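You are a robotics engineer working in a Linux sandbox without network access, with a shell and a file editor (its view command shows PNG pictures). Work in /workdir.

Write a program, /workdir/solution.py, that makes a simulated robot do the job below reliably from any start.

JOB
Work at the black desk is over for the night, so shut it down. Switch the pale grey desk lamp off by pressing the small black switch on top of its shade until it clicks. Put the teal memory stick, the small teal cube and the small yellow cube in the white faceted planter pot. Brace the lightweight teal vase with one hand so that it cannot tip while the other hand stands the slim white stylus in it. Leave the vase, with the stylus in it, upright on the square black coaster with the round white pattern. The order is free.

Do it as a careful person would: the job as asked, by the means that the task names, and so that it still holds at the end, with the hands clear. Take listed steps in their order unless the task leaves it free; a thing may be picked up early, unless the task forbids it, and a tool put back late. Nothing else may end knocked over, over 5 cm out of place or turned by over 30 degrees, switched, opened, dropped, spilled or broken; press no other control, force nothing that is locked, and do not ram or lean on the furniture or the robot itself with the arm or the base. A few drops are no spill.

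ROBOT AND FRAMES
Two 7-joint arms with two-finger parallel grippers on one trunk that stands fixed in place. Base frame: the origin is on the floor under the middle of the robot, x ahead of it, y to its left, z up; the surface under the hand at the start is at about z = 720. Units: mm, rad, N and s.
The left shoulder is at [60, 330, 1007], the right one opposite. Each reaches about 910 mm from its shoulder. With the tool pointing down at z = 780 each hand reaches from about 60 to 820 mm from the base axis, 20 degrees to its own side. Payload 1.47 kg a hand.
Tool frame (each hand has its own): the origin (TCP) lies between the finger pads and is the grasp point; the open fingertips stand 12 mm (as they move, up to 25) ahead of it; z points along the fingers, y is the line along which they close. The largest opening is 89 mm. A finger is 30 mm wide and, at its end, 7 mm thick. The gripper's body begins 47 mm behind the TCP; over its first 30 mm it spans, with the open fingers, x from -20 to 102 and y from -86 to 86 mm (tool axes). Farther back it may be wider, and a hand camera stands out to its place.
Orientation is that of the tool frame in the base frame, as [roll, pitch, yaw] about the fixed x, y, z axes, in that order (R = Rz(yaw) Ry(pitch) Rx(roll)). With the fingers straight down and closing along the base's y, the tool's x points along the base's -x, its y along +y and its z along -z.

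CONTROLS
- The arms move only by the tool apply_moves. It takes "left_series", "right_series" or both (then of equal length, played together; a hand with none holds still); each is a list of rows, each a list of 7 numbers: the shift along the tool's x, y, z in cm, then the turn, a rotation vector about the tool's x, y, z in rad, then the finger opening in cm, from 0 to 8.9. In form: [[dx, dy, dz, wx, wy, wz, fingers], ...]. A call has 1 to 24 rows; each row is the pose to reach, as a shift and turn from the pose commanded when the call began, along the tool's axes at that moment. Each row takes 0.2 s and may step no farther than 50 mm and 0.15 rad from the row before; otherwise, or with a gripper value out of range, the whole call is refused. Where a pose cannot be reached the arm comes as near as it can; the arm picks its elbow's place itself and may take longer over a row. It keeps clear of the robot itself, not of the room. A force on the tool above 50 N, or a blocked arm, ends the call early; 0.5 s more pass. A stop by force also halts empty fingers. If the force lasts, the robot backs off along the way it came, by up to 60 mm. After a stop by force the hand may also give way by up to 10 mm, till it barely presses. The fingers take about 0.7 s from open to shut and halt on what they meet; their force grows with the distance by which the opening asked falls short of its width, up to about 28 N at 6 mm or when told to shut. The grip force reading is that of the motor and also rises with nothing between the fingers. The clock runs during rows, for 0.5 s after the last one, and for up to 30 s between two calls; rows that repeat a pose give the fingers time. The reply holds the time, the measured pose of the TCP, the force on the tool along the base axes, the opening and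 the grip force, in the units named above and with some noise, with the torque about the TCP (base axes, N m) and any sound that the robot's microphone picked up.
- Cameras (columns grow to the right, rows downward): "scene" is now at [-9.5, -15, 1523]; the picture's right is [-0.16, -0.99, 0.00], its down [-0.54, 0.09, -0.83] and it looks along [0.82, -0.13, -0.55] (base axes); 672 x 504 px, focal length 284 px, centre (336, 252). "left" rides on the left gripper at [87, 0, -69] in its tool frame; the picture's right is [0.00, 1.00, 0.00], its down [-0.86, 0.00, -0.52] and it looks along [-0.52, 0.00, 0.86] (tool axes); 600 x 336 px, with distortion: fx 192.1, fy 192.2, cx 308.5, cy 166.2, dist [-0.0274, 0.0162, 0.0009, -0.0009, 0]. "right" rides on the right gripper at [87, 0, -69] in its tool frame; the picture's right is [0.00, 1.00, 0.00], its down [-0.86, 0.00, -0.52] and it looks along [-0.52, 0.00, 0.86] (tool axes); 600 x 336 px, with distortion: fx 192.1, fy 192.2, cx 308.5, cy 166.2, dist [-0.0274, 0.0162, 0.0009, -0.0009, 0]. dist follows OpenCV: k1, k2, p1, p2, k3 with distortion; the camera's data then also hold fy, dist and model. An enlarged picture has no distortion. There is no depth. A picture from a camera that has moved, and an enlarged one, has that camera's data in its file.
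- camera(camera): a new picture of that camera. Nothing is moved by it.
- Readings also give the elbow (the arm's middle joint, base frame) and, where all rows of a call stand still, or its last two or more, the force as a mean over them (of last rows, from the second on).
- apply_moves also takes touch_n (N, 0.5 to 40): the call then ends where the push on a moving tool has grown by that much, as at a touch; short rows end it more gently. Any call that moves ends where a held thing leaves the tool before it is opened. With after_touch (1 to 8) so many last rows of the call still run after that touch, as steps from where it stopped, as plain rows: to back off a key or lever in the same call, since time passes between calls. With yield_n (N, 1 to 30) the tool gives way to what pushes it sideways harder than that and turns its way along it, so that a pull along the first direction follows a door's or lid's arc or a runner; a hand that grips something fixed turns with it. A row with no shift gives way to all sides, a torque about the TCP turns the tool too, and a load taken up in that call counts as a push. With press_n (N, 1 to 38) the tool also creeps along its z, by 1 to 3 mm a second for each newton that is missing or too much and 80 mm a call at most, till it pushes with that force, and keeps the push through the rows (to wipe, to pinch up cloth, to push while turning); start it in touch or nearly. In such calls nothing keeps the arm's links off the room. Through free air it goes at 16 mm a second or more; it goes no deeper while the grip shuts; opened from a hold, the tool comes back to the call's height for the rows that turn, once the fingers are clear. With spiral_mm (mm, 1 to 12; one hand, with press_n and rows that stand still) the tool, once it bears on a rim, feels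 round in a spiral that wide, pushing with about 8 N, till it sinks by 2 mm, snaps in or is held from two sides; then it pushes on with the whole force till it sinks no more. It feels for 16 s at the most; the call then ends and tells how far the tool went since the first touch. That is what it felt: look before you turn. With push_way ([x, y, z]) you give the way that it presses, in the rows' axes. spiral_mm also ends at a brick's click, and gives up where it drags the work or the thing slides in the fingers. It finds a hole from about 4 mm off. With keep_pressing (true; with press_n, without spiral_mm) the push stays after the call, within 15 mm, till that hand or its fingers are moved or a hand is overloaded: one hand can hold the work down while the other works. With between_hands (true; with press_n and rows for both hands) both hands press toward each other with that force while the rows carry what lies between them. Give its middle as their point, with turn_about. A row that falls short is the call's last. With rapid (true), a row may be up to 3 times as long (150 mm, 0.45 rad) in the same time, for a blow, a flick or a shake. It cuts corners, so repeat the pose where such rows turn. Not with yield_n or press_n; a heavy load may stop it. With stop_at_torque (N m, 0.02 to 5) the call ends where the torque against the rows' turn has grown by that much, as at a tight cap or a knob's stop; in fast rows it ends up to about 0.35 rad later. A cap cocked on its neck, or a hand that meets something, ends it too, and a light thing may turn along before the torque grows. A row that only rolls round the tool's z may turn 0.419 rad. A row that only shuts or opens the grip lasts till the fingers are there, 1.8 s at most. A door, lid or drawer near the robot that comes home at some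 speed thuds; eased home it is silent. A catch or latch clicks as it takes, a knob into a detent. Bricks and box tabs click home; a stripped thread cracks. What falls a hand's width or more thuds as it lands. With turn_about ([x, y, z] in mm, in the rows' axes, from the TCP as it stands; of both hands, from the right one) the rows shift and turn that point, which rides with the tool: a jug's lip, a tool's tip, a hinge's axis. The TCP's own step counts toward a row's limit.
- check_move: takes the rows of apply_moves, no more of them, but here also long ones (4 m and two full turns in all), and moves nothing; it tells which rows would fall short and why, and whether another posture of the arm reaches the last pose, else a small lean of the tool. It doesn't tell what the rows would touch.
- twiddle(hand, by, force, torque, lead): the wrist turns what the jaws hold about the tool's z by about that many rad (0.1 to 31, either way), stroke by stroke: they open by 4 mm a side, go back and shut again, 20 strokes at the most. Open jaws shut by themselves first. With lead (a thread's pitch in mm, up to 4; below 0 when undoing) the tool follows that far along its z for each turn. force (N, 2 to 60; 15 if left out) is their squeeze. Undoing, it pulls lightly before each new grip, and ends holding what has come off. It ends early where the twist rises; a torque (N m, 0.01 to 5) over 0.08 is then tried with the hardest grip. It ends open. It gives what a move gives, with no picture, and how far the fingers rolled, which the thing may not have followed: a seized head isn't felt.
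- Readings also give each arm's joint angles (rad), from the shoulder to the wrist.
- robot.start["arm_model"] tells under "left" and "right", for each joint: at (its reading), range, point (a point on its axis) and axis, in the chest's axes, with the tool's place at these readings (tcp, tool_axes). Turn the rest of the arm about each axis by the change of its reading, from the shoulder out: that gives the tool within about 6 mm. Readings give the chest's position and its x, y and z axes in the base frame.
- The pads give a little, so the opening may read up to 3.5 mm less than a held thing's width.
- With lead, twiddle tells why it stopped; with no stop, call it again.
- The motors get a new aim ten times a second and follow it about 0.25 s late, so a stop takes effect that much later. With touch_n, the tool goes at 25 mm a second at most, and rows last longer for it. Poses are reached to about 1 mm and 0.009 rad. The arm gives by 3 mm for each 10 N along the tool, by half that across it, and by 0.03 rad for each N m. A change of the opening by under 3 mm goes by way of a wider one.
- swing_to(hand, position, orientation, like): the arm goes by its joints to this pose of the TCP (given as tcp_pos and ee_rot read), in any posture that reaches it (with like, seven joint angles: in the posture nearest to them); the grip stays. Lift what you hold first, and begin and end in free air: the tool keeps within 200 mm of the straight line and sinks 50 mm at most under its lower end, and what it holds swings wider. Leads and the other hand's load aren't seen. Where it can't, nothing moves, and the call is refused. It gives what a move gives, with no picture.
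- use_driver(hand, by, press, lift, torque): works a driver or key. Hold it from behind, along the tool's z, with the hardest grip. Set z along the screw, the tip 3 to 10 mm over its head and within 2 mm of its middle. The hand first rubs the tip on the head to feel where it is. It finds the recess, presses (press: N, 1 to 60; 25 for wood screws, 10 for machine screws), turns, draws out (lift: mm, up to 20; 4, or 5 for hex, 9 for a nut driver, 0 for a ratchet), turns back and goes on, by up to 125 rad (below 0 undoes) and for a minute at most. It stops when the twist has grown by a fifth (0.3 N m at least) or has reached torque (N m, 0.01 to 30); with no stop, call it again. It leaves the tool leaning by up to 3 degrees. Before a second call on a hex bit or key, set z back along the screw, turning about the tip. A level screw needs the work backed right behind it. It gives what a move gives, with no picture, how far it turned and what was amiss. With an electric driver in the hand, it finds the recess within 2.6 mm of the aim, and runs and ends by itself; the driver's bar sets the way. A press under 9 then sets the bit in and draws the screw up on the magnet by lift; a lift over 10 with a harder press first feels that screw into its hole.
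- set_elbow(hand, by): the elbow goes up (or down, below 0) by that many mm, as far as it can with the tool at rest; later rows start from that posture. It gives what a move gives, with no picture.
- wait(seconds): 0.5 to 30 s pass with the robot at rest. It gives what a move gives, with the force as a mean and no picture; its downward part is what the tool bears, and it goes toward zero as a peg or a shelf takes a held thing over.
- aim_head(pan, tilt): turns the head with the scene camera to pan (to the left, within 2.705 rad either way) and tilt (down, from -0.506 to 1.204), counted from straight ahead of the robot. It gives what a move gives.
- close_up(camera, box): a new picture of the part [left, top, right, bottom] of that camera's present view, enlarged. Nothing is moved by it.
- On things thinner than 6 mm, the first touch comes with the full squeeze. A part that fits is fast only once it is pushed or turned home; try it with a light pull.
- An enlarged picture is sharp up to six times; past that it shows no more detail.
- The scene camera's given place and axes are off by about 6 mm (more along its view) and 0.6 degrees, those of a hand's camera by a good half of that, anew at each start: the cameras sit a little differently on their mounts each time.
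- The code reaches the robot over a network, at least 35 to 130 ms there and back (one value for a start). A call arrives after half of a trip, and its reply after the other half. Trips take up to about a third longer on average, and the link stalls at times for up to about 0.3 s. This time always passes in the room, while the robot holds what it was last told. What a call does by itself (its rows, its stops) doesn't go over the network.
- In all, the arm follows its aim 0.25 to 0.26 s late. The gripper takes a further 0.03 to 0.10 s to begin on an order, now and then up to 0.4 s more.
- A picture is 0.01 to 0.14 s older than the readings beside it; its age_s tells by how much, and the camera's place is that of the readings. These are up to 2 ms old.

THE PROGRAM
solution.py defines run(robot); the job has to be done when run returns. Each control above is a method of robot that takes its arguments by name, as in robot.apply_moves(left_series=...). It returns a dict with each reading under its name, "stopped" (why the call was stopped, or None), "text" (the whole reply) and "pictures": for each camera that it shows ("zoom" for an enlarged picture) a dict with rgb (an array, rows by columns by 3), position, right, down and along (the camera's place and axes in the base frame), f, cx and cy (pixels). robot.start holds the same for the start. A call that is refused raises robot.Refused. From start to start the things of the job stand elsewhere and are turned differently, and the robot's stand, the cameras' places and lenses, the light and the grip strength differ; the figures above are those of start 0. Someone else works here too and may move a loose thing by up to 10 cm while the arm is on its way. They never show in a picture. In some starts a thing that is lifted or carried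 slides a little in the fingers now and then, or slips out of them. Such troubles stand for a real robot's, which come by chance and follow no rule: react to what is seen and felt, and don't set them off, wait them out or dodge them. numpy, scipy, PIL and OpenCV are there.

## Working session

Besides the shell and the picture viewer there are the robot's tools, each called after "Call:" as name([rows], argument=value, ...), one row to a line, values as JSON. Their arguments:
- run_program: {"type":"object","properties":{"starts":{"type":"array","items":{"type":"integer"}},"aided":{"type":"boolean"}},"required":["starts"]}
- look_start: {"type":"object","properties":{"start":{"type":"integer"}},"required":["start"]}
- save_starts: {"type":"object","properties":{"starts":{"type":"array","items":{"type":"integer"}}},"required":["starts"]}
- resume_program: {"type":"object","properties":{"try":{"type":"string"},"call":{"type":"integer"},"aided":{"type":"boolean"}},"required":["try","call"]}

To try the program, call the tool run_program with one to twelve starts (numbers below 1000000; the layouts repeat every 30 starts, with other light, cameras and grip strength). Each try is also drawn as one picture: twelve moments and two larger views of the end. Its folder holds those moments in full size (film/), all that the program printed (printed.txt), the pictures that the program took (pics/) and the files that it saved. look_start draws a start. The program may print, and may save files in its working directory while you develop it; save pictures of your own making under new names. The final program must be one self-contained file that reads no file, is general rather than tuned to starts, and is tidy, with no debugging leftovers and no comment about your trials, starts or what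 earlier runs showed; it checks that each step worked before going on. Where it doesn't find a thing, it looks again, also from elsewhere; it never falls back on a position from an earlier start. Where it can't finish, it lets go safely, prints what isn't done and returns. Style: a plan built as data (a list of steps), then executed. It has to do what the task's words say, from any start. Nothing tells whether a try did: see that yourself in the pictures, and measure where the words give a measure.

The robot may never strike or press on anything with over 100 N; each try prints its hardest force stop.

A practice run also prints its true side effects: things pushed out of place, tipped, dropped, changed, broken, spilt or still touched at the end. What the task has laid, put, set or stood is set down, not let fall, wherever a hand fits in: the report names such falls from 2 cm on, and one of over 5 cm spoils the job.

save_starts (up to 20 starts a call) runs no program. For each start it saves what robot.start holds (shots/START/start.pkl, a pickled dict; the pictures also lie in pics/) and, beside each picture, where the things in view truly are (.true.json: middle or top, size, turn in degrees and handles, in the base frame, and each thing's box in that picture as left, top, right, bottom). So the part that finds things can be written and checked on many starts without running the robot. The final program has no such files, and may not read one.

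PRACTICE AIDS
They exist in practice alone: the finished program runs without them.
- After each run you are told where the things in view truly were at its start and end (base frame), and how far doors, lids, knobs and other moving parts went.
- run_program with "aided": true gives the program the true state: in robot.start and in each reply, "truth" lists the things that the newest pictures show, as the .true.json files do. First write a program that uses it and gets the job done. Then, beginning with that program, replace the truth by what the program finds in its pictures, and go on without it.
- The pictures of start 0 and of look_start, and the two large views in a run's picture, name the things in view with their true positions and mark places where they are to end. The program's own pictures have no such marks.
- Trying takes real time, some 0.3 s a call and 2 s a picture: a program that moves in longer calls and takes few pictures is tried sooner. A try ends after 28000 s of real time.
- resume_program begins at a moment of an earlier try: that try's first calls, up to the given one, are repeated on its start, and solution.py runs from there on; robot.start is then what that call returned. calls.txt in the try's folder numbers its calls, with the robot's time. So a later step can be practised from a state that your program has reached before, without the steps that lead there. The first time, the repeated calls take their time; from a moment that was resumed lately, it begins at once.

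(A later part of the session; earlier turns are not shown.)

```bash
cd /workdir && ls -la . src dev && wc -l src/* && cat build.sh off.sh && cat src/10_geometry.py src/20_arm.py
```

```text
.:
total 128
drwxr-xr-x 10 agent agent  4096 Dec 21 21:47 .
drwxr-xr-x 22 root  root   4096 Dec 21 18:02 ..
drwx------  3 agent agent  4096 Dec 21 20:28 .config
-rwxr-xr-x  1 agent agent   180 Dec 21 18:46 build.sh
drwxr-xr-x  2 agent agent  4096 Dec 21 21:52 dev
-rw-r--r--  1 agent agent   773 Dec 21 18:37 mont.py
-rwxr-xr-x  1 agent agent   395 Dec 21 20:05 off.sh
drwxr-xr-x  2 agent agent  4096 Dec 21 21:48 pics
drwxr-xr-x 12 agent agent  4096 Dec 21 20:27 runs
drwxr-xr-x 32 agent agent  4096 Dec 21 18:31 shots
-rw-r--r--  1 agent agent 72321 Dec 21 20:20 solution.py
drwxr-xr-x  2 agent agent  4096 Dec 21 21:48 src
drwxr-xr-x  2 agent agent  4096 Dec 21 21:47 src_v1
drwxr-xr-x  3 agent agent  4096 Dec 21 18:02 start0
-rw-r--r--  1 agent agent   626 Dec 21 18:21 tab.py

dev:
total 100
drwxr-xr-x  2 agent agent 4096 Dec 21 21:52 .
drwxr-xr-x 10 agent agent 4096 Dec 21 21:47 ..
-rw-r--r--  1 agent agent 1535 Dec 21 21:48 data.py
-rw-r--r--  1 agent agent 5771 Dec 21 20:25 fake.py
-rw-r--r--  1 agent agent 1354 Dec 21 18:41 k0.py
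-rw-r--r--  1 agent agent 1913 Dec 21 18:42 k1.py
-rw-r--r--  1 agent agent  416 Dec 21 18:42 links.py
-rw-r--r--  1 agent agent  974 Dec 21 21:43 near.py
-rw-r--r--  1 agent agent  408 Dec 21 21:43 o30.py
-rw-r--r--  1 agent agent 1778 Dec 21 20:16 offline.py
-rw-r--r--  1 agent agent 1700 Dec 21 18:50 p1.py
-rw-r--r--  1 agent agent 2681 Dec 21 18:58 p2.py
-rw-r--r--  1 agent agent  904 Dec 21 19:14 p3.py
-rw-r--r--  1 agent agent 1055 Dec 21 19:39 p4.py
-rw-r--r--  1 agent agent 2641 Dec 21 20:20 p_log.py
-rw-r--r--  1 agent agent 3955 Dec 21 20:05 p_truth.py
-rw-r--r--  1 agent agent 1523 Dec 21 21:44 post.py
-rw-r--r--  1 agent agent 2439 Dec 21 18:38 util.py
-rw-r--r--  1 agent agent 1275 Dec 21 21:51 v1.py
-rw-r--r--  1 agent agent 2297 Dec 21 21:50 v2.py
-rw-r--r--  1 agent agent  859 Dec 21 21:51 v3.py
-rw-r--r--  1 agent agent  587 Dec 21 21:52 v4.py
-rw-r--r--  1 agent agent 1977 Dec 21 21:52 v5.py
-rw-r--r--  1 agent agent 3347 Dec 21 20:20 why.py

src:
total 104
drwxr-xr-x  2 agent agent  4096 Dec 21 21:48 .
drwxr-xr-x 10 agent agent  4096 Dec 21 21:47 ..
-rw-r--r--  1 agent agent  4701 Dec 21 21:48 10_geometry.py
-rw-r--r--  1 agent agent 10802 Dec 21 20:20 20_arm.py
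-rw-r--r--  1 agent agent  6200 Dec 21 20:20 25_route.py
-rw-r--r--  1 agent agent  3738 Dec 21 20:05 30_room.py
-rw-r--r--  1 agent agent  3811 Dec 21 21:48 40_view.py
-rw-r--r--  1 agent agent  8627 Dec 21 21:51 45_finding.py
-rw-r--r--  1 agent agent  6121 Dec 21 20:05 50_body.py
-rw-r--r--  1 agent agent   354 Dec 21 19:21 55_watcher.py
-rw-r--r--  1 agent agent 29362 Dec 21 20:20 60_skills.py
-rw-r--r--  1 agent agent  2020 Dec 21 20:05 70_plan.py
  149 src/10_geometry.py
  207 src/20_arm.py
  105 src/25_route.py
   67 src/30_room.py
   78 src/40_view.py
  153 src/45_finding.py
  122 src/50_body.py
   13 src/55_watcher.py
  529 src/60_skills.py
   51 src/70_plan.py
 1474 total
#!/bin/bash
# usage: build.sh [dev files appended]
cd /workdir; cat src/*.py "$@" > solution.py; python3 -c "import ast;ast.parse(open('solution.py').read())" && wc -l solution.py
#!/bin/bash
# offline plan check on two cores: off.sh starts...
cd /workdir; export OMP_NUM_THREADS=1 OPENBLAS_NUM_THREADS=1; A=(); B=(); k=0
for s in "$@"; do if (( k++ % 2 )); then A+=($s); else B+=($s); fi; done
python3 -W ignore dev/offline.py "${A[@]}" > /tmp/a.txt 2>&1 & python3 -W ignore dev/offline.py "${B[@]}" > /tmp/b.txt 2>&1; wait
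cat /tmp/a.txt /tmp/b.txt | sort -n | cut -c1-330
import contextlib
import copy
import itertools
import math
from collections import namedtuple
from math import radians

import cv2
import numpy as np
from scipy import ndimage, optimize
from scipy.spatial.transform import Rotation

UP = np.array([0.0, 0.0, 1.0])
DESK_Z = 720.0
RANDOM = np.random.default_rng(0)


class Setback(Exception):
    """One go at a step did not work; the step may be tried again."""


class NoRoom(Setback):
    """The arm cannot get to where it is wanted."""


# ---------------------------------------------------------------- geometry

def unit(v):
    v = np.asarray(v, float)
    return v / np.linalg.norm(v, axis=-1, keepdims=True)


def heading(angle):
    return np.array([math.cos(angle), math.sin(angle), 0.0])


def about(axis, angle):
    return Rotation.from_rotvec(np.asarray(axis, float) * angle).as_matrix()


def pose(rotation, position):
    result = np.eye(4)
    result[:3, :3], result[:3, 3] = rotation, position
    return result


def shifted(start, by):
    return pose(start[:3, :3], start[:3, 3] + by)


def carry(frame, points):
    return np.asarray(points, float) @ frame[:3, :3].T + frame[:3, 3]


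def at_height(point, z):
    return np.array([point[0], point[1], z], float)


def at_level(tool, z):
    return pose(tool[:3, :3], at_height(tool[:3, 3], z))


def apart(a, b):
    """Distance in plan."""
    return math.hypot(a[0] - b[0], a[1] - b[1])


def tool_axes(facing, lean=0.0):
    """Fingers down, tool x along the heading `facing`; then the fingers lean towards that heading.

    A positive lean lifts the hand camera, a negative one puts it underneath."""
    x = heading(facing) * math.cos(lean) + UP * math.sin(lean)
    z = heading(facing) * math.sin(lean) - UP * math.cos(lean)
    return np.column_stack([x, np.cross(z, x), z])


def grasp(point, facing, lean, ahead=0.0):
    """The tool pose that has the point so far ahead of its TCP."""
    axes = tool_axes(facing, lean)
    return pose(axes, point - ahead * axes[:, 2])


def backed(tool, by):
    return shifted(tool, -by * tool[:3, 2])


def wrapped(angle, period=2 * math.pi):
    return (angle + period / 2) % period - period / 2


def blend(a, b, shares):
    """Poses on the straight way from a to b."""
    turn = Rotation.from_matrix(a[:3, :3].T @ b[:3, :3]).as_rotvec()
    return [pose(a[:3, :3] @ about(turn, s), a[:3, 3] + s * (b[:3, 3] - a[:3, 3])) for s in shares]


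def span(a, b):
    """Distance and angle between two poses."""
    return np.linalg.norm(b[:3, 3] - a[:3, 3]), Rotation.from_matrix(a[:3, :3].T @ b[:3, :3]).magnitude()


def beads(radius, *corners):
    """Balls (x, y, z, r) strung along a polyline."""
    points = [corners[0]]
    for a, b in zip(corners, corners[1:]):
        points += list(np.linspace(a, b, math.ceil(math.dist(a, b) / (1.2 * radius)) + 1)[1:])
    return np.column_stack([points, np.full(len(points), float(radius))])


class Solid:
    """A box, or with round_=True a cylinder about its own z, given by its middle and half sizes."""

    def __init__(self, middle, half, rotation=np.eye(3), round_=False):
        self.middle, self.half = np.array(middle, float), np.array(half, float)
        self.rotation, self.round = rotation, round_

    def moved(self, frame):
        return Solid(carry(frame, self.middle), self.half, frame[:3, :3] @ self.rotation, self.round)

    def grown(self, by):
        return Solid(self.middle, self.half + by, self.rotation, self.round)

    def distance(self, points):
        local = np.abs((points - self.middle.astype(points.dtype)) @ self.rotation.astype(points.dtype))
        x, y, z = local[..., 0], local[..., 1], local[..., 2]
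        over = [np.hypot(x, y) - self.half[0]] if self.round else [x - self.half[0], y - self.half[1]]
        over.append(z - self.half[2])
        return np.sqrt(sum(np.maximum(o, 0) ** 2 for o in over)) + np.minimum(np.maximum.reduce(over), 0)


def block(x, y, z, yaw=0.0, pitch=0.0):
    """A box from its ranges, then turned about its middle (degrees)."""
    ranges = np.array([x, y, z], float)
    rotation = Rotation.from_euler("yz", [pitch, yaw], degrees=True).as_matrix()
    return Solid(ranges.mean(1), np.ptp(ranges, axis=1) / 2, rotation)


def rod(a, b, radius):
    a, b = np.array(a, float), np.array(b, float)
    rotation = Rotation.align_vectors([b - a], [UP])[0].as_matrix()
    return Solid((a + b) / 2, (radius, radius, math.dist(a, b) / 2), rotation, round_=True)


def gap_to(solids, points):
    """Distance from each point to the nearest of the solids."""
    gaps = np.full(points.shape[:-1], 999.0, points.dtype)
    for solid in solids:
        gaps = np.minimum(gaps, solid.distance(points))
    return gaps


# ---------------------------------------------------------------- the robot's body

# Balls round each link of the upright right arm, from its shoulder; the left arm is the mirror image.
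LINK_BALLS = [
    beads(56, (0, 0, -230), (0, 0, -110)),
    beads(58, (0, 0, -60), (0, 0, 0), (0, 40, 0)),
    beads(56, (0, 80, 0), (0, 75, 115), (0, 0, 130), (0, 0, 190)),
    beads(54, (20, 0, 240), (52, 15, 293), (52, -35, 293)),
    beads(53, (52, -78, 293), (-25, -72, 352), (-25, 0, 352), (-25, 0, 470)),
    beads(46, (-25, 0, 520), (-25, -55, 575), (-25, -55, 635)),
    beads(49, (-25, 5, 640), (-98, 0, 636), (-98, 0, 700)),
]
HAND_BALLS = np.vstack([
    beads(43, (0, 0, -135), (0, 0, -112)),
    beads(31, (0, -22, -85), (0, 22, -85)),
    beads(21, (0, -32, -63), (0, 32, -63)),
    beads(14, (42, 0, -122), (72, 0, -98)),
    beads(24, (92, -7, -78), (92, 7, -78)),
])
TRUNK = [block((-135, 175), (-450, 450), (600, 745)), rod((-75, 0, 740), (-75, 0, 1450), 50),
         rod((-50, 0, 1430), (-50, 0, 1620), 100)]
WIDE_OPEN, LEAST_GAP = 89.0, 2.0
Option = namedtuple("Option", "cost index postures")


def tip_reach(opening):
    """How far the fingertips stand ahead of the TCP; they swing forward as they close."""
    return -29.5 + math.sqrt(54.8 ** 2 - max(opening / 2 - 8.5, 0) ** 2)


def finger_balls(opening):
    """Balls round both fingers and their links, in the tool frame."""
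    half, tip = opening / 2, tip_reach(opening)
    one = [(x, half + 3.5, tip - back, 4) for x in (-11, 0, 11) for back in (4, 18)]
    one += [(0, half + 6, tip - 17, 8), (0, half + 3, tip - 34, 12), (0, half + 10, tip - 52, 13),
            (0, half + 26, tip - 64, 12), (0, half + 37, tip - 74, 12)]
    return np.vstack([one, np.array(one) * (1, -1, 1, 1)])


class Arm:
    """Kinematics of one arm, on whole batches of postures."""

    def __init__(self, hand, start):
        model = start["arm_model"][hand]
        chest = pose(np.array(start["chest axes"], float).T, start["chest position"])
        self.points = carry(chest, model["point"])
        self.axes = unit(np.array(model["axis"]) @ chest[:3, :3].T)
        self.cross = np.array([np.cross(np.eye(3), axis) for axis in self.axes])
        self.home = np.array(model["at"])
        self.low, self.high = np.array(model["range"]).T
        self.tool = chest @ pose(Rotation.from_matrix(np.array(model["tool_axes"]).T).as_matrix(), model["tcp"])
        self.shoulder = self.points[0]
        mirror = np.array([1, 1 if hand == "right" else -1, 1])
        upright = self.frames(np.zeros((1, 7)))[0]
        self.link_points = [carry(np.linalg.inv(frame), balls[:, :3] * mirror + self.shoulder)
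                            for frame, balls in zip(upright, LINK_BALLS)]
        self.link_radii = np.concatenate([balls[:, 3] for balls in LINK_BALLS])
        self.link_of = np.concatenate([np.full(len(balls), k) for k, balls in enumerate(LINK_BALLS)])

    def frames(self, q):
        """How the base and each link have moved from the home posture: (n, 8, 4, 4)."""
        angle = (q - self.home)[:, :, None, None]
        turn = np.eye(3) + np.sin(angle) * self.cross + (1 - np.cos(angle)) * (self.cross @ self.cross)
        joint = np.tile(np.eye(4), (len(q), 8, 1, 1))
        joint[:, 1:, :3, :3] = turn
        joint[:, 1:, :3, 3] = self.points - (turn @ self.points[:, :, None])[..., 0]
        for k in range(2, 8):
            joint[:, k] = joint[:, k - 1] @ joint[:, k]
        return joint

    def tool_poses(self, q):
        return self.frames(q)[:, 7] @ self.tool

    def jacobian(self, frames):
        """The tool's shift (in units of 300 mm) and turn for each joint: (n, 7, 6)."""
        tcp = (frames[:, 7] @ self.tool)[:, None, :3, 3]
        axes = (frames[:, :7, :3, :3] @ self.axes[:, :, None])[..., 0]
        points = (frames[:, :7, :3, :3] @ self.points[:, :, None])[..., 0] + frames[:, :7, :3, 3]
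        return np.concatenate([np.cross(axes, tcp - points) / 300, axes], axis=2)

    def solve(self, q, goals, rounds):
        """Least joint motion from q towards the goal poses, as the arm itself goes. Gives q and 'reached'."""
        for _ in range(rounds):
            frames = self.frames(q)
            tool = frames[:, 7] @ self.tool
            shift = (goals[..., :3, 3] - tool[:, :3, 3]) / 300
            turn = Rotation.from_matrix(goals[..., :3, :3] @ tool[:, :3, :3].transpose(0, 2, 1)).as_rotvec()
            error = np.hstack([shift, turn])
            jacobian = self.jacobian(frames)
            damped = jacobian.transpose(0, 2, 1) @ jacobian + 1e-3 * np.eye(6)
            step = (jacobian @ np.linalg.solve(damped, error[..., None]))[..., 0]
            step /= np.maximum(np.abs(step).max(1, keepdims=True) / 0.5, 1)
            q = np.clip(q + step, self.low + 0.02, self.high - 0.02)
        return q, np.abs(error).max(1) < 0.004

    def swivels(self, q, side):
        """The postures, 0.1 rad apart, through which the elbow swings to one side with the tool at rest."""
        goal, way, direction = self.tool_poses(q[None]), [q], None
        for _ in range(16):
            null = np.linalg.svd(self.jacobian(self.frames(way[-1][None]))[0].T)[2][-1]
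            direction = null * (side * np.sign(null[0] + 1e-9) if direction is None else np.sign(null @ direction))
            after, reached = self.solve(way[-1][None] + 0.1 * direction / np.abs(direction).max(), goal, 3)
            if not reached[0]:
                break
            way.append(after[0])
        return np.array(way)

    def balls(self, q, opening, load=None):
        """Middles (n, m, 3) and radii of the balls round links, hand, fingers and load, in this order."""
        frames = self.frames(q)
        on_tool = np.vstack([HAND_BALLS, finger_balls(opening)] + ([] if load is None else [load]))
        groups = self.link_points + [carry(self.tool, on_tool[:, :3])]
        middles = [points @ frames[:, k, :3, :3].transpose(0, 2, 1) + frames[:, k, None, :3, 3]
                   for k, points in enumerate(groups)]
        return np.concatenate(middles, axis=1).astype(np.float32), np.concatenate([self.link_radii, on_tool[:, 3]])


def ball_gaps(a, a_radii, b, b_radii):
    """Smallest gap between two sets of balls, for each posture of the batch."""
    square = (a * a).sum(-1)[..., :, None] + (b * b).sum(-1)[..., None, :] - 2 * a @ np.swapaxes(b, -1, -2)
    gaps = np.sqrt(np.maximum(square, 0)) - (a_radii[:, None] + b_radii).astype(np.float32)
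    return gaps.min(axis=(-1, -2))


def softened(gap):
    """The gap to something that gives way: better kept, but never a bar."""
    return 14 + np.maximum(gap, gap / 6)


def tightness(gap, strain=0.0):
    return 8 * (1 - np.minimum(gap, 30) / 30) ** 2 + 4 * strain


def effort(a, b):
    """The cost of going from one posture to another."""
    return np.abs(a - b) @ (0.3, 0.5, 0.3, 0.3, 0.2, 0.2, 0.12)


class Space:
    """What one arm, with its fingers and load as given, has to keep clear of."""

    def __init__(self, arm, opening, load, desk, solids, soft, other_balls):
        self.arm, self.opening, self.load = arm, opening, load
        self.desk, self.solids, self.soft, self.other_balls = desk, solids, soft, other_balls

    def clearance(self, q, on_desk=False):
        """Smallest gap for each posture. With on_desk, fingers and load may come right down to the desk."""
        middles, radii = self.arm.balls(q, self.opening, self.load)
        link = np.concatenate([self.arm.link_of, np.full(len(radii) - len(self.arm.link_of), 7)])
        fingers = len(self.arm.link_of) + len(HAND_BALLS)
        gaps = self.desk.distance(middles) - radii
        if on_desk:
            gaps[:, fingers:] = np.where(gaps[:, fingers:] > -4, 99, gaps[:, fingers:])
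        moving = link > 1
        points, gaps = middles[:, moving], gaps[:, moving]
        least = np.minimum(gaps, gap_to(self.solids, points) - radii[moving]).min(1)
        least = np.minimum(least, softened((gap_to(self.soft, points) - radii[moving]).min(1)))
        for near, far in ((link <= 2, link >= 5), ((link == 3) | (link == 4), link == 7)):
            least = np.minimum(least, ball_gaps(middles[:, near], radii[near], middles[:, far], radii[far]))
        return np.minimum(least, ball_gaps(points, radii[moving], *self.other_balls))

    def excuse(self, q):
        """Trims the margin of whatever the arm already stands too near to at this posture."""
        middles, radii = self.arm.balls(q[None], self.opening, self.load)
        moving = np.count_nonzero(self.arm.link_of <= 1)
        gaps = [(solid.distance(middles[0]) - radii)[moving:].min() for solid in self.solids]
        self.solids = [solid.grown(min(gap - 3, 0)) for solid, gap in zip(self.solids, gaps)]
        return self

    def rate(self, q, ways, on_desk=True):
        """Follows tool ways (n, steps, 4, 4) from postures q. Gives the least gap, the strain and the postures."""
        gap, strain = self.clearance(q, on_desk), self.strain(q)
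        postures = np.repeat(q[:, None], ways.shape[1], axis=1)
        for k in range(1, ways.shape[1]):
            live = np.flatnonzero(gap > -10)
            if not len(live):
                break
            before = postures[live, k - 1]
            after, reached = self.arm.solve(before, ways[live, k], 4)
            smooth = reached & (np.abs(after - before).max(1) < 0.7)
            gap[live] = np.where(smooth, np.minimum(gap[live], self.clearance(after, on_desk)), -99)
            strain[live] = np.maximum(strain[live], self.strain(after))
            postures[live, k:] = after[:, None]
        return gap, strain, postures

    def strain(self, q):
        """Grows near the joints' limits and as the elbow comes straight."""
        room = np.minimum(q - self.arm.low, self.arm.high - q)
        return (np.maximum(1 - room / 0.35, 0) ** 2).sum(1) + np.maximum(1 - q[:, 3] / 0.7, 0) ** 2

    def rank(self, now, ways, costs=0.0):
        """Rates tool ways (n, steps, 4, 4), each from several postures; gives the options that work, best first."""
        ways, tries = np.array(ways), int(np.clip(800 // len(ways), 6, 60))
        index = np.repeat(np.arange(len(ways)), tries)
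        seeds = RANDOM.uniform(self.arm.low, self.arm.high, (len(index), 7)) * (0.7, 0.5, 0.5, 1, 0.8, 0.8, 1)
        seeds[::tries] = now
        for k in (1, 2):
            seeds[k::tries, :6] = now[:6]
        first, reached = self.arm.solve(seeds, ways[index, 0], 25)
        index, first = index[reached], first[reached]
        if not len(index):
            return []
        gap, strain, postures = self.rate(first, ways[index])
        cost = (np.zeros(len(ways)) + costs)[index] + tightness(gap, strain)
        return [Option(cost[k], index[k], postures[k]) for k in np.argsort(cost) if gap[k] >= LEAST_GAP]
```

```bash
cd /workdir && cat src/25_route.py src/30_room.py src/40_view.py
```

```text
# ---------------------------------------------------------------- finding a way

# A leg is a string of tool poses, or a swing of the elbow (no poses); it ends in the given posture.
Leg = namedtuple("Leg", "poses posture")
Route = namedtuple("Route", "cost posture legs index", defaults=[None])
SHARES = np.linspace(0, 1, 21)[:, None]


class Router:
    """Searches for a route through the space `free` to the start of one of the ways, to be followed in `work`."""

    def __init__(self, free, work, ways, costs, options):
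        self.arm, self.free, self.work, self.ways, self.costs = free.arm, free, work, ways, costs
        self.goals = np.array([option.postures[0] for option in options])
        self.goal_costs = np.array([option.cost for option in options])
        self.goal_index = np.array([option.index for option in options])

    def search(self, now):
        """Tries the direct route first, then grows a tree of detours. Gives the best route found, or None."""
        stages = [Route(0.0, now, ())]
        ideal, best = self.hopes(stages).min(), self.finish(stages, 60)
        for slack in (2.5, 4.5, 8.0, math.inf, math.inf, math.inf):
            if best and best.cost < ideal + slack:
                break
            stages += self.swivels(stages) + self.branches(stages, 160)
            best = min(filter(None, [best, self.finish(stages, 360)]), key=lambda route: route.cost, default=None)
        return best

    def hopes(self, stages):
        """What each stage (rows) would cost in all if it led straight on to each goal (columns)."""
        postures = np.array([stage.posture for stage in stages])
        so_far = np.array([stage.cost for stage in stages])
        return 0.6 * so_far[:, None] + effort(postures[:, None], self.goals) + self.goal_costs

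    def draw(self, stages, count, spread):
        """Promising pairs of a stage and a goal, drawn by lot."""
        hopes = self.hopes(stages)
        odds = np.exp((hopes.min() - hopes) / spread).ravel()
        chosen, goals = np.divmod(RANDOM.choice(odds.size, count, p=odds / odds.sum()), len(self.goals))
        return [stages[k] for k in chosen], goals

    def sweep(self, begin, end):
        """The tool's poses while the joints go evenly from each posture to its partner."""
        lines = begin[:, None] + SHARES * (end - begin)[:, None]
        return self.arm.tool_poses(lines.reshape(-1, 7)).reshape(len(begin), -1, 4, 4)

    def travel(self, begin, poses):
        """The cost of following each string of poses (infinite if it is not free), the last posture and its room."""
        gap, strain, postures = self.free.rate(begin, poses, on_desk=False)
        arrival, places = postures[:, -1], poses[:, :, :3, 3]
        room = self.free.clearance(arrival)
        ends = np.minimum(self.free.clearance(begin), room)
        cost = (effort(arrival, begin) + 3 * np.maximum(1 - gap / np.clip(ends, 5, 40), 0) ** 2 + 0.5 * strain
                + np.linalg.norm(np.diff(places, axis=1), axis=2).sum(1) / 1500)
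        if self.free.load is not None:
            off_desk = self.free.desk.distance(places * (1, 1, 0) + UP * (DESK_Z - 60))
            cost += np.maximum(off_desk + 40, 0).mean(1) / 25 + (places[..., 2].max(1) - places[:, [0, -1], 2].max(1)) / 100
        cost[(gap < np.minimum(ends - 2, 12)) | (gap <= -10)] = np.inf
        return cost, arrival, room

    def finish(self, stages, count):
        """The best of so many last legs: as the joints would go, or straight, or bowed."""
        chosen, goals = self.draw(stages, count, 0.8)
        begin, index = np.array([stage.posture for stage in chosen]), self.goal_index[goals]
        poses = self.sweep(begin, self.goals[goals])
        poses[:, -1] = self.ways[index, 0]
        places = poses[:, :, :3, 3]
        straight = places[:, :1] + SHARES * (places[:, -1:] - places[:, :1])
        bows = np.zeros((count, 1, 3))
        bows[1::3] = UP * RANDOM.uniform(10, 120, (len(bows[1::3]), 1, 1))
        bows[30:] += RANDOM.normal(0, 70, bows[30:].shape) * RANDOM.random((count - 30, 1, 1))
        places[0::3], places[1::3] = straight[0::3], straight[1::3]
        places += bows * (4 * SHARES * (1 - SHARES)) ** 0.7
        cost, arrival, room = self.travel(begin, poses)
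        gap, strain, _ = self.work.rate(arrival, self.ways[index])
        gap = np.minimum(gap, room)
        cost += [stage.cost for stage in chosen] + self.costs[index] + np.where(gap < LEAST_GAP, np.inf, tightness(gap, strain))
        k = cost.argmin()
        legs = chosen[k].legs + (Leg(poses[k, 1:], arrival[k]),)
        return Route(cost[k], arrival[k], legs, index[k]) if np.isfinite(cost[k]) else None

    def branches(self, stages, count):
        """New stages in free air: some of the joints go part of the way to a goal, and all stray a little."""
        chosen, goals = self.draw(stages, count, 1.5)
        begin = np.array([stage.posture for stage in chosen])
        shares = np.clip(RANDOM.uniform(-0.5, 1.5, (count, 3)), 0, 1)[:, [0, 0, 0, 0, 1, 1, 2]]
        end = begin + shares * (self.goals[goals] - begin) + RANDOM.normal(0, 0.3, begin.shape)
        poses = self.sweep(begin, np.clip(end, self.arm.low + 0.2, self.arm.high - 0.2))
        cost, arrival, room = self.travel(begin, poses)
        return [Route(stage.cost + cost[k] + 0.3, arrival[k], stage.legs + (Leg(poses[k, 1:], arrival[k]),))
                for k, stage in enumerate(chosen) if np.isfinite(cost[k]) and room[k] > 20]

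    def swivels(self, stages):
        """New stages that the elbow can swing to, in short swings and well clear of everything."""
        found = []
        for stage in {id(stage): stage for stage in self.draw(stages, 8, 1.0)[0]}.values():
            for side in (-1, 1):
                way, legs = self.arm.swivels(stage.posture, side), stage.legs
                gaps = np.minimum.accumulate(self.free.clearance(way))
                for posture in way[:max(0, np.count_nonzero(gaps >= np.clip(gaps[0] - 1, 12, 25)) - 1)][5::5]:
                    legs += (Leg(None, posture),)
                    found.append(Route(stage.cost + 0.6 + 0.25 * (len(legs) - len(stage.legs)), posture, legs))
        return found


# ---------------------------------------------------------------- the room

# The furniture, with some margin, in the desk's own frame: origin under its front right corner,
# x towards the wall, y to the left. Where that frame lies is measured from the pictures.
DESK_TOP = block((0, 800), (0, 1700), (600, DESK_Z))
FURNITURE = {
    "wall": block((790, 900), (-1500, 2000), (0, 2400)),
    "bench": block((25, 800), (-1600, -92), (0, 1075)),
    "things on the bench": block((70, 800), (-1600, -120), (1000, 1112)),
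    "printer": block((190, 800), (-1600, -260), (1000, 1650)),
    "print head": block((400, 620), (-300, -100), (1230, 1650)),
    "jug": block((30, 300), (-700, -400), (1000, 1300)),
    "duster": rod((430, -55, 600), (430, -55, 1060), 60),
    "laptop": block((242, 504), (364, 738), (932, 966), yaw=-12, pitch=-25),
    "laptop stand": block((320, 560), (388, 696), (700, 925), yaw=-12),
    "laptop lid": block((458, 500), (340, 716), (990, 1265), yaw=-12),
    "monitor": block((400, 700), (680, 1400), (700, 1450)),
    "keyboard": block((290, 520), (780, 1400), (700, 765)),
    "mouse": rod((182, 606, 700), (182, 606, 772), 65),
    "speaker": block((433, 623), (52, 224), (700, 982), yaw=-12),
    "modem": block((520, 760), (240, 340), (700, 1030), yaw=-12),
    "lamp shade": rod((545, 190, 1240), (497, 164, 1354), 100),
    "lamp cap": rod((497, 164, 1354), (466, 148, 1427), 45),
    "lamp arm": rod((520, 120, 1405), (780, 20, 1170), 35),
}
HANGING_LEAD = [rod((205, 337, 735), (280, 338, 815), 4), rod((280, 338, 815), (352, 344, 958), 4)]
UNEVEN = [rod((0, 323, 722), (205, 337, 722), 3), block((10, 80), (25, 70), (700, 728)),
          block((75, 265), (435, 680), (700, 723), yaw=-11)]
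WORK_AREA = np.array([(x, y, DESK_Z) for x in (-20, 250, 520) for y in (-10, 280, 570)])
SEARCH_POINTS = np.array([(x, y, DESK_Z) for x, y in ((330, 240), (120, 330), (120, 120), (330, 110), (100, 480))])
SWITCH_PLACE, SWITCH_AXIS = np.array([470.0, 148.0, 1423.0]), unit([0.36, 0.21, -0.91])


# ---------------------------------------------------------------- the things of the job

CUBE_EDGE, STYLUS_HALF, STYLUS_RADIUS = 22.0, 83.0, 4.5
PLANTER_HEIGHT, VASE_HEIGHT, COASTER_HEIGHT = 65.0, 120.0, 4.0
VASE_PROFILE = [(0, 30), (10, 36.5), (20, 41), (30, 44), (42, 45.5), (55, 44), (70, 40), (85, 34), (100, 27), (120, 19)]

# Each thing's own frame stands on the desk under its middle. `sides` is how often it repeats in one turn.
Kind = namedtuple("Kind", "sides solids")
KINDS = {
    "teal cube": Kind(4, [block((-11, 11), (-11, 11), (0, CUBE_EDGE))]),
    "yellow cube": Kind(4, [block((-11, 11), (-11, 11), (0, CUBE_EDGE))]),
    "memory stick": Kind(2, [block((-26.5, 26.5), (-9, 9), (0, 8))]),
    "stylus": Kind(2, [block((-STYLUS_HALF, STYLUS_HALF), (-STYLUS_RADIUS, STYLUS_RADIUS), (0, 2 * STYLUS_RADIUS))]),
    "planter": Kind(360, [rod((0, 0, 0), (0, 0, PLANTER_HEIGHT), 44)]),
    "vase": Kind(360, [rod((0, 0, 0), (0, 0, z), r) for z, r in ((70, 45), (95, 37), (VASE_HEIGHT, 27))]),
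    "coaster": Kind(360, [block((-50, 50), (-50, 50), (0, COASTER_HEIGHT))]),
}
STYLUS_IN_VASE = rod((0, 0, VASE_HEIGHT), (0, 0, 172), 22)


class Thing:
    def __init__(self, name, foot, yaw=0.0):
        self.name, self.foot, self.yaw = name, np.array(foot, float), yaw
        self.frame = pose(about(UP, yaw), foot)

    def solids(self):
        return [solid.moved(self.frame) for solid in KINDS[self.name].solids]

    def change_since(self, before):
        """The least motion that brings the thing from where it was to where it is."""
        turn = wrapped(self.yaw - before.yaw, 2 * math.pi / KINDS[self.name].sides)
        return pose(about(UP, turn), self.foot) @ pose(np.eye(3), -before.foot)


# ---------------------------------------------------------------- pictures

# How strongly a pixel has each tint; a step of one is a clear difference.
TINTS = {
    "teal": lambda r, g, b: 7 * (np.minimum(g, b) - r) / (np.maximum(g, b) + 40),
    "yellow": lambda r, g, b: 7 * np.maximum(np.minimum(2 * g - r - b, 2 * (r - b)), 0) / (r + 40),
    "orange": lambda r, g, b: 6 * (r - b) / (r + 40),
    "white": lambda r, g, b: 4 * np.log(np.minimum(np.minimum(r, g), b) + 25),
    "light": lambda r, g, b: 4 * np.log((r + g + b) / 3 + 25),
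}


class View:
    """A picture, freed of distortion, with its camera's data; `offset` corrects the camera's place."""

    def __init__(self, picture, offset=0.0):
        self.rgb = np.asarray(picture["rgb"], np.float32)
        self.position = np.array(picture["position"], float) + offset
        self.axes = np.array([picture["right"], picture["down"], picture["along"]], float)
        self.focal = np.array([picture["f"], picture.get("fy", picture["f"])])
        self.centre = np.array([picture["cx"], picture["cy"]]) - 0.5
        self.size = np.array(self.rgb.shape[1::-1])
        self.shown = np.ones(self.rgb.shape[:2], np.float32)
        self.tints = {}
        if picture.get("dist") is not None:
            lens = np.array([[self.focal[0], 0, self.centre[0]], [0, self.focal[1], self.centre[1]], [0, 0, 1]])
            self.rgb, self.shown = (cv2.undistort(layer, lens, np.array(picture["dist"], float))
                                    for layer in (self.rgb, self.shown))

    def pixels(self, points):
        local = (np.asarray(points, float) - self.position) @ self.axes.T
        return local[..., :2] / np.maximum(local[..., 2:], 1) * self.focal + self.centre

    def ray(self, pixel):
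        return unit(np.append((pixel - self.centre) / self.focal, 1) @ self.axes)

    def scale(self, point):
        """Pixels to the millimetre at a point."""
        return self.focal[0] / max((point - self.position) @ self.axes[2], 30)

    def box(self, points):
        """The part of the picture that holds the points, as close_up takes it."""
        pixels = self.pixels(points)
        corners = np.clip([np.floor(pixels.min(0)), np.ceil(pixels.max(0))], 0, self.size)
        return [int(value) for value in corners.ravel()]

    def tint(self, name, blur=0.7):
        if (name, blur) not in self.tints:
            plain = TINTS[name](*np.moveaxis(cv2.GaussianBlur(self.rgb, (0, 0), 0.5), -1, 0))
            self.tints[name, blur] = cv2.GaussianBlur(plain, (0, 0), blur)
        return self.tints[name, blur]

    def read(self, layer, pixels):
        """A layer's values at these pixels; NaN where the picture does not show them."""
        where = np.clip(pixels, -9, 9999).reshape(-1, pixels.shape[-2], 2).astype(np.float32)
        values, shown = (cv2.remap(one, where, None, cv2.INTER_LINEAR) for one in (layer, self.shown))
        return np.where(shown > 0.99, values, np.nan).reshape(pixels.shape[:-1])

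    def without(self, *clouds):
        """The same view, less what the hull of each cloud of points covers."""
        view = copy.copy(self)
        view.shown = self.shown.copy()
        for cloud in clouds:
            hull = cv2.convexHull(np.clip(self.pixels(cloud), -9999, 9999).round().astype(np.int32))
            cv2.fillConvexPoly(view.shown, hull, 0.0)
        return view


def meeting_point(sightings):
    """Where two of the sight lines (origin, direction) meet at a fair angle, or None."""
    for (a, u), (b, v) in itertools.combinations(sightings[::-1], 2):
        if u @ v < math.cos(radians(18)):
            s, t = np.linalg.lstsq(np.column_stack([u, -v]), b - a, rcond=None)[0]
            if math.dist(a + s * u, b + t * v) < 4:
                return (a + s * u + b + t * v) / 2
    return None
```

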